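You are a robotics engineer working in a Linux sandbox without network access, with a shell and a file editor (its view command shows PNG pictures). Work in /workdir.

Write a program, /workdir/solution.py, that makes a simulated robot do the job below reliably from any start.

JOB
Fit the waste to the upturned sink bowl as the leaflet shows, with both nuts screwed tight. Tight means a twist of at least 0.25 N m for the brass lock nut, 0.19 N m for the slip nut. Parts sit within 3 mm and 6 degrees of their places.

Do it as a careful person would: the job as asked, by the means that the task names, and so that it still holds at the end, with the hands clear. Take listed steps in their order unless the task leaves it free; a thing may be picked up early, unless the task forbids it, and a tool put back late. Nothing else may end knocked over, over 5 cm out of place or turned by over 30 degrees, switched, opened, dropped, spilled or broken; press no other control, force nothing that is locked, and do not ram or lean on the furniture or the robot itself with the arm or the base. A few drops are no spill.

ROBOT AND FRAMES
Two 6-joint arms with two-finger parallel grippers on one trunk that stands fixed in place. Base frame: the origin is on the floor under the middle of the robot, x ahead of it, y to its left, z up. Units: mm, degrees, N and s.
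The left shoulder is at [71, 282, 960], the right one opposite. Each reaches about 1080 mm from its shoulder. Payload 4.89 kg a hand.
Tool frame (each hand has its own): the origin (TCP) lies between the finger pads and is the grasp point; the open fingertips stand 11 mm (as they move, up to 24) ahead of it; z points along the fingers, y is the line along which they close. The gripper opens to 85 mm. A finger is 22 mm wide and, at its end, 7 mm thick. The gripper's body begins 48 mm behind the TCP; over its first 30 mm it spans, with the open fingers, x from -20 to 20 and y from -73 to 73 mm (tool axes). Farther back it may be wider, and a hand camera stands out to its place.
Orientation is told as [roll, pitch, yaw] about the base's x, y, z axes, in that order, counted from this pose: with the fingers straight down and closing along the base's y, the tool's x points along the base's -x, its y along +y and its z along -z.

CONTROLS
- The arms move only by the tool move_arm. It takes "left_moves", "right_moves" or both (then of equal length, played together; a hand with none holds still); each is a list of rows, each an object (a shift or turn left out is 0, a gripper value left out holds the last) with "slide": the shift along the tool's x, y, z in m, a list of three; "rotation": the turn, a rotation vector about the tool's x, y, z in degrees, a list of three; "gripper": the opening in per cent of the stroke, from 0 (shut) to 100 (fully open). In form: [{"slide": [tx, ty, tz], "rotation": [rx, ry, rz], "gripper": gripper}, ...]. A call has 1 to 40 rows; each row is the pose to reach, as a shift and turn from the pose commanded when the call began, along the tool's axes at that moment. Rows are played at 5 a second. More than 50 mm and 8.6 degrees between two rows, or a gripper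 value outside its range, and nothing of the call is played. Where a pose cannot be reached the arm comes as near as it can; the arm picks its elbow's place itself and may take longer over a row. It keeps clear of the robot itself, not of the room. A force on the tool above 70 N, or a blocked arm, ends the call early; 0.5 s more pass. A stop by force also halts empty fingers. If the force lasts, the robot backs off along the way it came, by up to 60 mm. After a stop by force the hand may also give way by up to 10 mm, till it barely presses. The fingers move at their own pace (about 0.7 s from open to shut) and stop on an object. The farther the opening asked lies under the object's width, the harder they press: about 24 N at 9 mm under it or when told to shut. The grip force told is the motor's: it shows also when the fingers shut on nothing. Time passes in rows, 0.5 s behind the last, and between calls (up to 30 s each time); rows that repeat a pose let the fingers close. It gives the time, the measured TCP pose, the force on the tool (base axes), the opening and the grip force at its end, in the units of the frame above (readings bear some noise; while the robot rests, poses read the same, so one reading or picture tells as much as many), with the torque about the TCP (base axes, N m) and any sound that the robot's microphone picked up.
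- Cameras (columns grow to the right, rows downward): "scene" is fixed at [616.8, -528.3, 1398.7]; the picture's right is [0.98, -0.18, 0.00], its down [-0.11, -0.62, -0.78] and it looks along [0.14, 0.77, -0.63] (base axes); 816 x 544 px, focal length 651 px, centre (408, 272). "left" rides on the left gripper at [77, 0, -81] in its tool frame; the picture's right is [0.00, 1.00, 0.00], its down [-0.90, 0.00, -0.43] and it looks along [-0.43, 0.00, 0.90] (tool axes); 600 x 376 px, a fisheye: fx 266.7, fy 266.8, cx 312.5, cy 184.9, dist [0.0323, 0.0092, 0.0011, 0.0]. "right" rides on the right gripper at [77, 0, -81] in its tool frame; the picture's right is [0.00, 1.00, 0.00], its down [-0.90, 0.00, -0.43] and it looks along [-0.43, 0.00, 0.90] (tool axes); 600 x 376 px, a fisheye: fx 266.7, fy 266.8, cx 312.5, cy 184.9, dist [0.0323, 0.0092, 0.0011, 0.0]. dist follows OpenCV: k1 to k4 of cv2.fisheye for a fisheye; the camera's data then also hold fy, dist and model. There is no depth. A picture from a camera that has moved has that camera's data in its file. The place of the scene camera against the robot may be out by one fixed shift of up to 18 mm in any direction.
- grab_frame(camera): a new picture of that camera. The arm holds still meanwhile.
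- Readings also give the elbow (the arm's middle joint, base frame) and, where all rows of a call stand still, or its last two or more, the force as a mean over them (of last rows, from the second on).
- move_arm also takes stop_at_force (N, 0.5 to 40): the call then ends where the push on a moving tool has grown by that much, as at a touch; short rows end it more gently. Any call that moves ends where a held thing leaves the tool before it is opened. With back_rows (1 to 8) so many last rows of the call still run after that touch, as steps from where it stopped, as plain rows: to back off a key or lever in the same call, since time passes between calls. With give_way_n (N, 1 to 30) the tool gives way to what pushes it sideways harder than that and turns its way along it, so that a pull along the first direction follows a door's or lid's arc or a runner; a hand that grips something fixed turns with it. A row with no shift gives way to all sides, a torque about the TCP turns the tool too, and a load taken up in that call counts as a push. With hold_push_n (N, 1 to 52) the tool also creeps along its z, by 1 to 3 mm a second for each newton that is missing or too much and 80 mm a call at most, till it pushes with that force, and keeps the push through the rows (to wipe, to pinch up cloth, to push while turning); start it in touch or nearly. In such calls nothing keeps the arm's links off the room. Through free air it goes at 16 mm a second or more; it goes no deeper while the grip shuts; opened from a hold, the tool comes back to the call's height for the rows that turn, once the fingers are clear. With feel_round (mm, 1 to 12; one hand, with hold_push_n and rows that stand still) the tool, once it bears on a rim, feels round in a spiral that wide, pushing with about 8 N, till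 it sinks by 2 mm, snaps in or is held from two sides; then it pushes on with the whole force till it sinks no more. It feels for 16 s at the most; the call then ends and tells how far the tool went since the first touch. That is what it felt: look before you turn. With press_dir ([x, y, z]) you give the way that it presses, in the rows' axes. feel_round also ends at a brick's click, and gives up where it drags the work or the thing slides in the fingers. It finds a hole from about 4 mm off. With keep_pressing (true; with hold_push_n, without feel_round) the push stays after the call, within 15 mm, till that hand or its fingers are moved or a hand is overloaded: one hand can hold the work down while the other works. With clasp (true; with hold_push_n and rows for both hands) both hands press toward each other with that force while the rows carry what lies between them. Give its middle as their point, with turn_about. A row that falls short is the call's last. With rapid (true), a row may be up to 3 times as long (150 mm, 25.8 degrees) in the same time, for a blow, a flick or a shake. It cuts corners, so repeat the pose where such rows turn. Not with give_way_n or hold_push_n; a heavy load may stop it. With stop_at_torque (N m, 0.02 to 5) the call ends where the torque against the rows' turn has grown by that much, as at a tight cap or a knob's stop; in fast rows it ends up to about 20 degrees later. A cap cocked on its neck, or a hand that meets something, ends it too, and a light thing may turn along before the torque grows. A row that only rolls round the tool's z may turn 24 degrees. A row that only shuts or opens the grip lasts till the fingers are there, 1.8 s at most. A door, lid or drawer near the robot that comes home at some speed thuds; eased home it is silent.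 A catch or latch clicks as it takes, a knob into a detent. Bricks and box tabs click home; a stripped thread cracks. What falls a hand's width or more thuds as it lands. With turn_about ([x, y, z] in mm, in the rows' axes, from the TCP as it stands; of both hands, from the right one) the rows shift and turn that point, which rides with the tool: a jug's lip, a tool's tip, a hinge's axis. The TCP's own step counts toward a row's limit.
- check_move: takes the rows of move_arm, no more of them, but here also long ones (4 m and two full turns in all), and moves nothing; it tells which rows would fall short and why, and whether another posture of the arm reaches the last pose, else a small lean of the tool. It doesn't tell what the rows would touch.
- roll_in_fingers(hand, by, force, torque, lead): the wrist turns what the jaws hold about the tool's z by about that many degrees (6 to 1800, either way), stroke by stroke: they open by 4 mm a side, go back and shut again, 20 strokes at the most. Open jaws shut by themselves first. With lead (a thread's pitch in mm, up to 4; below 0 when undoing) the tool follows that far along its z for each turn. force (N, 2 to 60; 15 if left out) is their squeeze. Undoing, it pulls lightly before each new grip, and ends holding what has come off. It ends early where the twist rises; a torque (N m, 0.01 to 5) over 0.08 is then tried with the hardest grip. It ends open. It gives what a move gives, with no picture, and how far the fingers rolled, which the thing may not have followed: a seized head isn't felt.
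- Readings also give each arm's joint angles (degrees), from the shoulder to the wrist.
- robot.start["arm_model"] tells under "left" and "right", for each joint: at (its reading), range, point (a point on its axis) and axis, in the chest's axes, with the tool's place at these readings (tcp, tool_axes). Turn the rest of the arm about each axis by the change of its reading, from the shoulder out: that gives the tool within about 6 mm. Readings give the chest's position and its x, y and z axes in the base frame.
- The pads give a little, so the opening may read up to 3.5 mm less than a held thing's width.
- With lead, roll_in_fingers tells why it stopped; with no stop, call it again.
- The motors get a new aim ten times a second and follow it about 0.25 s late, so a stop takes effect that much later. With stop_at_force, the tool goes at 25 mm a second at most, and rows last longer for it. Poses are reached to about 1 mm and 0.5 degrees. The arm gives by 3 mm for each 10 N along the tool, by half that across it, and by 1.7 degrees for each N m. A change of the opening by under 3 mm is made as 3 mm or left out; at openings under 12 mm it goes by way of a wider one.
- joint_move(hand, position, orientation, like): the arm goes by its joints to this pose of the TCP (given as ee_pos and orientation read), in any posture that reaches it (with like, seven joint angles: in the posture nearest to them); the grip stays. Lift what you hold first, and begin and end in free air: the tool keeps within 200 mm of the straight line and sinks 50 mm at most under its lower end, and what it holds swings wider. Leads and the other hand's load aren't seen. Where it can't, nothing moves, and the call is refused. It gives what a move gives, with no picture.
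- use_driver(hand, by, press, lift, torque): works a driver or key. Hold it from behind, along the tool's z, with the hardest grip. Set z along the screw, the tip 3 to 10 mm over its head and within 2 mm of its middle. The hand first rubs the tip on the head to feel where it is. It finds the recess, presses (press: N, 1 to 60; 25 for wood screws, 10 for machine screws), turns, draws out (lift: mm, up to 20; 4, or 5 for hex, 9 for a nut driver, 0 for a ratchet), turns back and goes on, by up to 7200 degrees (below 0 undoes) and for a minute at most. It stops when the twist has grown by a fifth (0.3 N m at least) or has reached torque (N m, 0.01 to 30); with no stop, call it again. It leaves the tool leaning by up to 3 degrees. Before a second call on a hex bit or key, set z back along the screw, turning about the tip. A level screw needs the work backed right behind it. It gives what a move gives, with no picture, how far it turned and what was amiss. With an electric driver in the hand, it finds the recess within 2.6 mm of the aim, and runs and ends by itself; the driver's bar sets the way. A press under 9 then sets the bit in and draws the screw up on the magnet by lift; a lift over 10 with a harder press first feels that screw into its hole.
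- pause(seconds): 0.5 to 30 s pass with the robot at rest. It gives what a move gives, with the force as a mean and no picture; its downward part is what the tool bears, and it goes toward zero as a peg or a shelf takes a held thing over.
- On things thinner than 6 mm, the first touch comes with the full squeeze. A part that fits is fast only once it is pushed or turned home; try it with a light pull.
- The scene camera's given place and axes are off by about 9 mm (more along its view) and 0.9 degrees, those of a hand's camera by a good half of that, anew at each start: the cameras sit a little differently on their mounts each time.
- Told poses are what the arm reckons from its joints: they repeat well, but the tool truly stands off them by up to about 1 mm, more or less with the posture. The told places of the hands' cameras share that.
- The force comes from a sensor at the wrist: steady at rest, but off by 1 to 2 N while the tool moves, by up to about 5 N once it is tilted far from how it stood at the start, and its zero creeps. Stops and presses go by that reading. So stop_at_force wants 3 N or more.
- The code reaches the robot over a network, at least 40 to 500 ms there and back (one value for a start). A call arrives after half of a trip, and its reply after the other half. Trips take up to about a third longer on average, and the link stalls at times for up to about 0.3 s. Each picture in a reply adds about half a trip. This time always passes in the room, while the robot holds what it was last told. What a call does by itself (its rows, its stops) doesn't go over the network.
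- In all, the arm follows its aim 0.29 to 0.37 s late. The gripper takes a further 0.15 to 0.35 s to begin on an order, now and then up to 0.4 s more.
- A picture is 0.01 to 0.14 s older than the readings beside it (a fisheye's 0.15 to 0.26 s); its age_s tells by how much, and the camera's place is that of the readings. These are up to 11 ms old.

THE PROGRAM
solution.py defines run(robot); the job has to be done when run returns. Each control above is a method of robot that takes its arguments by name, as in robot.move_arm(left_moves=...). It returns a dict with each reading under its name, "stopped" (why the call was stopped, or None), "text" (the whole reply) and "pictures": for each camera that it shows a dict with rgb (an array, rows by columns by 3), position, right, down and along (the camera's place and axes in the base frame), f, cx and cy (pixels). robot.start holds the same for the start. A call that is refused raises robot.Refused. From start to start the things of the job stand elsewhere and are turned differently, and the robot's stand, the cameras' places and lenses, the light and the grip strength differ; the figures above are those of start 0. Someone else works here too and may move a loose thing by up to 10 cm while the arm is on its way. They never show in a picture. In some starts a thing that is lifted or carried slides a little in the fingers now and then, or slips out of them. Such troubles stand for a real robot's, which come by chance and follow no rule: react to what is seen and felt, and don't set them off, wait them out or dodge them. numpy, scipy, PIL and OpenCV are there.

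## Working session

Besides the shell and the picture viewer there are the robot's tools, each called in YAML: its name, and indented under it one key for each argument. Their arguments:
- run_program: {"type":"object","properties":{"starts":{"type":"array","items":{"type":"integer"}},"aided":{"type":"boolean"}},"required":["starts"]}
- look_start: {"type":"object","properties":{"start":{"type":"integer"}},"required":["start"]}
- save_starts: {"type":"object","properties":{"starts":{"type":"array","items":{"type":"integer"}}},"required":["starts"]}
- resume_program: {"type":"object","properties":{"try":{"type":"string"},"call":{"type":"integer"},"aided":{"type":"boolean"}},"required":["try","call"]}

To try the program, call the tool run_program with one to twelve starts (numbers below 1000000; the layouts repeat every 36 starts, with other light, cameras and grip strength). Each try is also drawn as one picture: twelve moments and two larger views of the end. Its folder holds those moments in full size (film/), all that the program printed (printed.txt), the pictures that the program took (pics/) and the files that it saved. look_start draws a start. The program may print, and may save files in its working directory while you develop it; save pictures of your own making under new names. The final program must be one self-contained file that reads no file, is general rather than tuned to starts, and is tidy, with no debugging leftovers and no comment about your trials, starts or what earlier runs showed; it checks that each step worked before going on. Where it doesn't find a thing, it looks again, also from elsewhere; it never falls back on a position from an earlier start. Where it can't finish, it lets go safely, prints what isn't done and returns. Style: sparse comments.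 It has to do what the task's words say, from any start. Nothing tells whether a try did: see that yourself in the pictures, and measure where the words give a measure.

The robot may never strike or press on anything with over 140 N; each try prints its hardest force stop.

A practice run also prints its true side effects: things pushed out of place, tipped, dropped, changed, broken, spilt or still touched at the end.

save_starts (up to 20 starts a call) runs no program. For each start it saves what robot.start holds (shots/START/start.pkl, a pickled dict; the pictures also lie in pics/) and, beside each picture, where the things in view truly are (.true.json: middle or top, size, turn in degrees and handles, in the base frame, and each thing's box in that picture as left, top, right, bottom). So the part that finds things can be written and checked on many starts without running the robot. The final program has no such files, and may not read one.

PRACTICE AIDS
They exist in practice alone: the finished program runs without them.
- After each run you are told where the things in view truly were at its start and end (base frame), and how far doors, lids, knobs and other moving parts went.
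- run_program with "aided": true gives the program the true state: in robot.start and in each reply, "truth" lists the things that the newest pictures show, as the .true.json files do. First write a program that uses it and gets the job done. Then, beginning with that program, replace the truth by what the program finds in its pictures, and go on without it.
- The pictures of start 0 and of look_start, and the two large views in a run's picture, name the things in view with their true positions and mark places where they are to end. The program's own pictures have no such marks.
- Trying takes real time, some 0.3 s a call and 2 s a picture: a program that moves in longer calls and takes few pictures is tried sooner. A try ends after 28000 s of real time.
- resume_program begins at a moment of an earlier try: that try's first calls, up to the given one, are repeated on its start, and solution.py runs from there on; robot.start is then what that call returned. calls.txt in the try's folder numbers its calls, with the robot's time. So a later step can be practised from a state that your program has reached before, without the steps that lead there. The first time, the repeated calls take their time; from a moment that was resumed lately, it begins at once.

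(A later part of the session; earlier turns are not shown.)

run_program:
  starts: [150,151,152,153,154,155,164,169]

```text
start 150: the program ran to its end; ended at 870 s after 350 calls; force stops 0; side effects: none; picture: runs/038_start150/film.png
truly, at the start (base frame, mm): rubber seal middle [691.0, 236.0, 763.0], turned -88.0 degrees; fibre ring middle [834.0, 240.0, 762.0], turned -88.0 degrees; pressure cup middle [862.0, -190.0, 766.0], turned -94.0 degrees; flanged washer middle [625.0, 16.0, 754.0], turned 177.0 degrees; tail pipe middle [781.0, -313.0, 777.0], turned -85.0 degrees; brass lock nut middle [678.0, -195.0, 750.0], turned -17.0 degrees; slip nut middle [700.0, -294.0, 753.0], turned -105.0 degrees; ring board middle [762.0, 238.0, 753.0], turned -88.0 degrees; chamber gasket middle [759.0, -425.0, 763.0], turned -85.0 degrees; upturned sink bowl middle [789.0, -6.0, 816.0], turned -85.0 degrees
truly, at the end (base frame, mm): rubber seal middle [791.0, -7.0, 811.0], turned -109.0 degrees; fibre ring middle [791.0, -6.0, 813.0], turned -110.0 degrees; pressure cup middle [791.0, -6.0, 836.0], turned -87.0 degrees; flanged washer middle [791.0, -7.0, 888.0], turned 174.0 degrees; tail pipe middle [791.0, -7.0, 922.0], turned -59.0 degrees; brass lock nut middle [791.0, -6.0, 862.0], turned -33.0 degrees; slip nut middle [791.0, -6.0, 886.0], turned -86.0 degrees

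start 151: the program ran to its end; ended at 821 s after 328 calls; force stops 0; side effects: none; picture: runs/038_start151/film.png
truly, at the start (base frame, mm): rubber seal middle [785.0, 111.0, 757.0], turned -88.0 degrees; fibre ring middle [929.0, 117.0, 756.0], turned -88.0 degrees; pressure cup middle [946.0, -304.0, 760.0], turned -92.0 degrees; flanged washer middle [730.0, -14.0, 748.0], turned 69.0 degrees; tail pipe middle [825.0, -271.0, 771.0], turned 172.0 degrees; brass lock nut middle [739.0, -239.0, 744.0], turned -84.0 degrees; slip nut middle [816.0, -354.0, 747.0], turned 121.0 degrees; chamber gasket middle [799.0, -498.0, 757.0], turned -92.0 degrees; gasket board middle [874.0, -501.0, 747.0], turned -92.0 degrees; ring board middle [857.0, 114.0, 747.0], turned -88.0 degrees; splash guard middle [954.0, -504.0, 766.0], turned -92.0 degrees
truly, at the end (base frame, mm): rubber seal middle [882.0, -86.0, 805.0], turned -76.0 degrees; fibre ring middle [882.0, -86.0, 808.0], turned -71.0 degrees; pressure cup middle [882.0, -87.0, 830.0], turned -82.0 degrees; flanged washer middle [881.0, -87.0, 882.0], turned 96.0 degrees; tail pipe middle [881.0, -87.0, 916.0], turned -177.0 degrees; brass lock nut middle [881.0, -87.0, 857.0], turned -98.0 degrees; slip nut middle [881.0, -87.0, 881.0], turned 144.0 degrees

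start 152: the program ran to its end; ended at 1000 s after 403 calls; force stops 0; side effects: none; picture: runs/038_start152/film.png
truly, at the start (base frame, mm): rubber seal middle [750.0, 242.0, 762.0], turned -91.0 degrees; fibre ring middle [894.0, 238.0, 761.0], turned -91.0 degrees; pressure cup middle [914.0, -196.0, 766.0], turned -82.0 degrees; flanged washer middle [961.0, -306.0, 753.0], turned -5.0 degrees; tail pipe middle [674.0, -49.0, 777.0], turned -53.0 degrees; brass lock nut middle [769.0, -177.0, 749.0], turned -83.0 degrees; slip nut middle [680.0, -177.0, 753.0], turned 2.0 degrees; chamber gasket middle [780.0, -404.0, 762.0], turned -88.0 degrees; gasket board middle [855.0, -402.0, 752.0], turned -88.0 degrees; upturned sink bowl middle [832.0, 13.0, 815.0], turned -88.0 degrees
truly, at the end (base frame, mm): rubber seal middle [834.0, 13.0, 810.0], turned -109.0 degrees; fibre ring middle [833.0, 13.0, 813.0], turned -110.0 degrees; pressure cup middle [834.0, 13.0, 835.0], turned -46.0 degrees; tail pipe middle [833.0, 13.0, 921.0], turned -46.0 degrees; brass lock nut middle [833.0, 13.0, 862.0], turned -91.0 degrees; slip nut middle [833.0, 13.0, 886.0], turned 37.0 degrees
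Trying again: the part slipped out of the fingers.
Trying again: the part slipped out of the fingers.

start 153: the program ran to its end; ended at 811 s after 335 calls; force stops 0; side effects: none; picture: runs/038_start153/film.png
truly, at the start (base frame, mm): rubber seal middle [664.0, 312.0, 767.0], turned -95.0 degrees; fibre ring middle [808.0, 299.0, 766.0], turned -95.0 degrees; pressure cup middle [838.0, -95.0, 771.0], turned -83.0 degrees; flanged washer middle [960.0, -173.0, 759.0], turned 68.0 degrees; tail pipe middle [784.0, -197.0, 782.0], turned -15.0 degrees; brass lock nut middle [707.0, -84.0, 754.0], turned -69.0 degrees; slip nut middle [707.0, -186.0, 758.0], turned -3.0 degrees; chamber gasket middle [752.0, -326.0, 767.0], turned -85.0 degrees; gasket board middle [827.0, -319.0, 757.0], turned -85.0 degrees; splash guard middle [907.0, -312.0, 776.0], turned -85.0 degrees; upturned sink bowl middle [778.0, 93.0, 820.0], turned -85.0 degrees; ring board middle [736.0, 305.0, 757.0], turned -95.0 degrees; knurled hub nut middle [715.0, -566.0, 760.0], turned -85.0 degrees; grind ring middle [917.0, -456.0, 766.0], turned -85.0 degrees; steel turntable middle [811.0, -557.0, 759.0], turned -85.0 degrees
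truly, at the end (base frame, mm): rubber seal middle [780.0, 92.0, 815.0], turned -109.0 degrees; fibre ring middle [779.0, 92.0, 818.0], turned -113.0 degrees; pressure cup middle [779.0, 93.0, 841.0], turned -69.0 degrees; tail pipe middle [779.0, 93.0, 926.0], turned 4.0 degrees; brass lock nut middle [779.0, 93.0, 867.0], turned -81.0 degrees; slip nut middle [779.0, 93.0, 891.0], turned 7.0 degrees

start 154: the program ran to its end; ended at 776 s after 331 calls; force stops 0; side effects: none; picture: runs/038_start154/film.png
truly, at the start (base frame, mm): rubber seal middle [773.0, 18.0, 752.0], turned -99.0 degrees; fibre ring middle [915.0, -5.0, 751.0], turned -99.0 degrees; pressure cup middle [844.0, -462.0, 756.0], turned -104.0 degrees; flanged washer middle [860.0, -360.0, 744.0], turned -39.0 degrees; tail pipe middle [745.0, -378.0, 767.0], turned 150.0 degrees; brass lock nut middle [662.0, -354.0, 739.0], turned -103.0 degrees; slip nut middle [644.0, -432.0, 743.0], turned -130.0 degrees; chamber gasket middle [679.0, -579.0, 752.0], turned -101.0 degrees
truly, at the end (base frame, mm): rubber seal middle [821.0, -183.0, 800.0], turned -82.0 degrees; fibre ring middle [820.0, -183.0, 803.0], turned -85.0 degrees; pressure cup middle [821.0, -184.0, 826.0], turned -88.0 degrees; flanged washer middle [821.0, -184.0, 878.0], turned -19.0 degrees; tail pipe middle [821.0, -183.0, 911.0], turned 161.0 degrees; brass lock nut middle [821.0, -184.0, 852.0], turned -161.0 degrees; slip nut middle [821.0, -184.0, 876.0], turned -99.0 degrees

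start 155: the program ran to its end; ended at 911 s after 328 calls; force stops 0; side effects: none; picture: runs/038_start155/film.png
truly, at the start (base frame, mm): rubber seal middle [621.0, 314.0, 752.0], turned -77.0 degrees; fibre ring middle [762.0, 347.0, 751.0], turned -77.0 degrees; pressure cup middle [840.0, -105.0, 755.0], turned -82.0 degrees; flanged washer middle [971.0, -142.0, 743.0], turned -86.0 degrees; tail pipe middle [593.0, 37.0, 766.0], turned -21.0 degrees; brass lock nut middle [687.0, -96.0, 739.0], turned 60.0 degrees; slip nut middle [742.0, -197.0, 742.0], turned -48.0 degrees; ring board middle [692.0, 330.0, 742.0], turned -77.0 degrees; upturned sink bowl middle [753.0, 105.0, 805.0], turned -81.0 degrees; chamber gasket middle [756.0, -315.0, 752.0], turned -81.0 degrees
truly, at the end (base frame, mm): rubber seal middle [754.0, 106.0, 800.0], turned -114.0 degrees; fibre ring middle [754.0, 106.0, 802.0], turned -112.0 degrees; pressure cup middle [754.0, 106.0, 825.0], turned -67.0 degrees; tail pipe middle [754.0, 106.0, 911.0], turned -23.0 degrees; brass lock nut middle [754.0, 106.0, 851.0], turned 35.0 degrees; slip nut middle [754.0, 106.0, 875.0], turned -107.0 degrees

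start 164: the program ran to its end; ended at 917 s after 388 calls; force stops 0; side effects: none; picture: runs/038_start164/film.png
truly, at the start (base frame, mm): rubber seal middle [766.0, 193.0, 752.0], turned -87.0 degrees; fibre ring middle [910.0, 201.0, 751.0], turned -87.0 degrees; pressure cup middle [960.0, -269.0, 756.0], turned -78.0 degrees; flanged washer middle [970.0, -163.0, 744.0], turned -77.0 degrees; tail pipe middle [840.0, -290.0, 767.0], turned -19.0 degrees; brass lock nut middle [751.0, -183.0, 739.0], turned 29.0 degrees; slip nut middle [762.0, -302.0, 743.0], turned -77.0 degrees; ring board middle [838.0, 197.0, 742.0], turned -87.0 degrees; upturned sink bowl middle [875.0, -9.0, 805.0], turned -87.0 degrees
truly, at the end (base frame, mm): rubber seal middle [877.0, -9.0, 800.0], turned -136.0 degrees; fibre ring middle [877.0, -9.0, 803.0], turned -95.0 degrees; pressure cup middle [876.0, -10.0, 826.0], turned -65.0 degrees; flanged washer middle [877.0, -10.0, 878.0], turned -72.0 degrees; tail pipe middle [877.0, -10.0, 911.0], turned -2.0 degrees; brass lock nut middle [877.0, -10.0, 852.0], turned 27.0 degrees; slip nut middle [877.0, -10.0, 876.0], turned -64.0 degrees

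start 169: the program ran to its end; ended at 1002 s after 437 calls; force stops 0; side effects: none; picture: runs/038_start169/film.png
truly, at the start (base frame, mm): rubber seal middle [749.0, 214.0, 767.0], turned -85.0 degrees; fibre ring middle [892.0, 227.0, 766.0], turned -85.0 degrees; pressure cup middle [961.0, -248.0, 771.0], turned -89.0 degrees; flanged washer middle [972.0, -140.0, 758.0], turned 88.0 degrees; tail pipe middle [824.0, -297.0, 782.0], turned 15.0 degrees; brass lock nut middle [745.0, -191.0, 754.0], turned -94.0 degrees; slip nut middle [743.0, -305.0, 758.0], turned 117.0 degrees; chamber gasket middle [832.0, -417.0, 767.0], turned -85.0 degrees; ring board middle [820.0, 220.0, 757.0], turned -85.0 degrees; knurled hub nut middle [792.0, -657.0, 760.0], turned -85.0 degrees; gasket board middle [907.0, -411.0, 757.0], turned -85.0 degrees; upturned sink bowl middle [862.0, 2.0, 820.0], turned -85.0 degrees
truly, at the end (base frame, mm): rubber seal middle [862.0, 1.0, 815.0], turned -79.0 degrees; fibre ring middle [862.0, 2.0, 818.0], turned -96.0 degrees; pressure cup middle [862.0, 2.0, 840.0], turned -74.0 degrees; tail pipe middle [861.0, 1.0, 926.0], turned 64.0 degrees; brass lock nut middle [861.0, 2.0, 867.0], turned -93.0 degrees; slip nut middle [861.0, 2.0, 891.0], turned 152.0 degrees
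```

```bash
cd /workdir; md5sum solution.py runs/037_start142/solution.py runs/038_start169/solution.py; grep -cE "Dev\.|truth|pickle|open\(" solution.py; tail -14 solution.py
```

```text
c816b3c858c88be3c015599d3b9bf91d  solution.py
c816b3c858c88be3c015599d3b9bf91d  runs/037_start142/solution.py
c816b3c858c88be3c015599d3b9bf91d  runs/038_start169/solution.py
0


def run(robot):
    job = Job(robot)
    try:
        persist(job.survey)
        for name in PARTS:
            job.fit(name)
    except Setback as setback:
        print(f'Stopped because {setback}. Not fitted: {", ".join(name for name in PARTS if name not in job.fitted)}.')
    try:
        persist(job.stand_clear)
    except Setback as setback:
        print(f'The hands may not be clear, because {setback}.')
```

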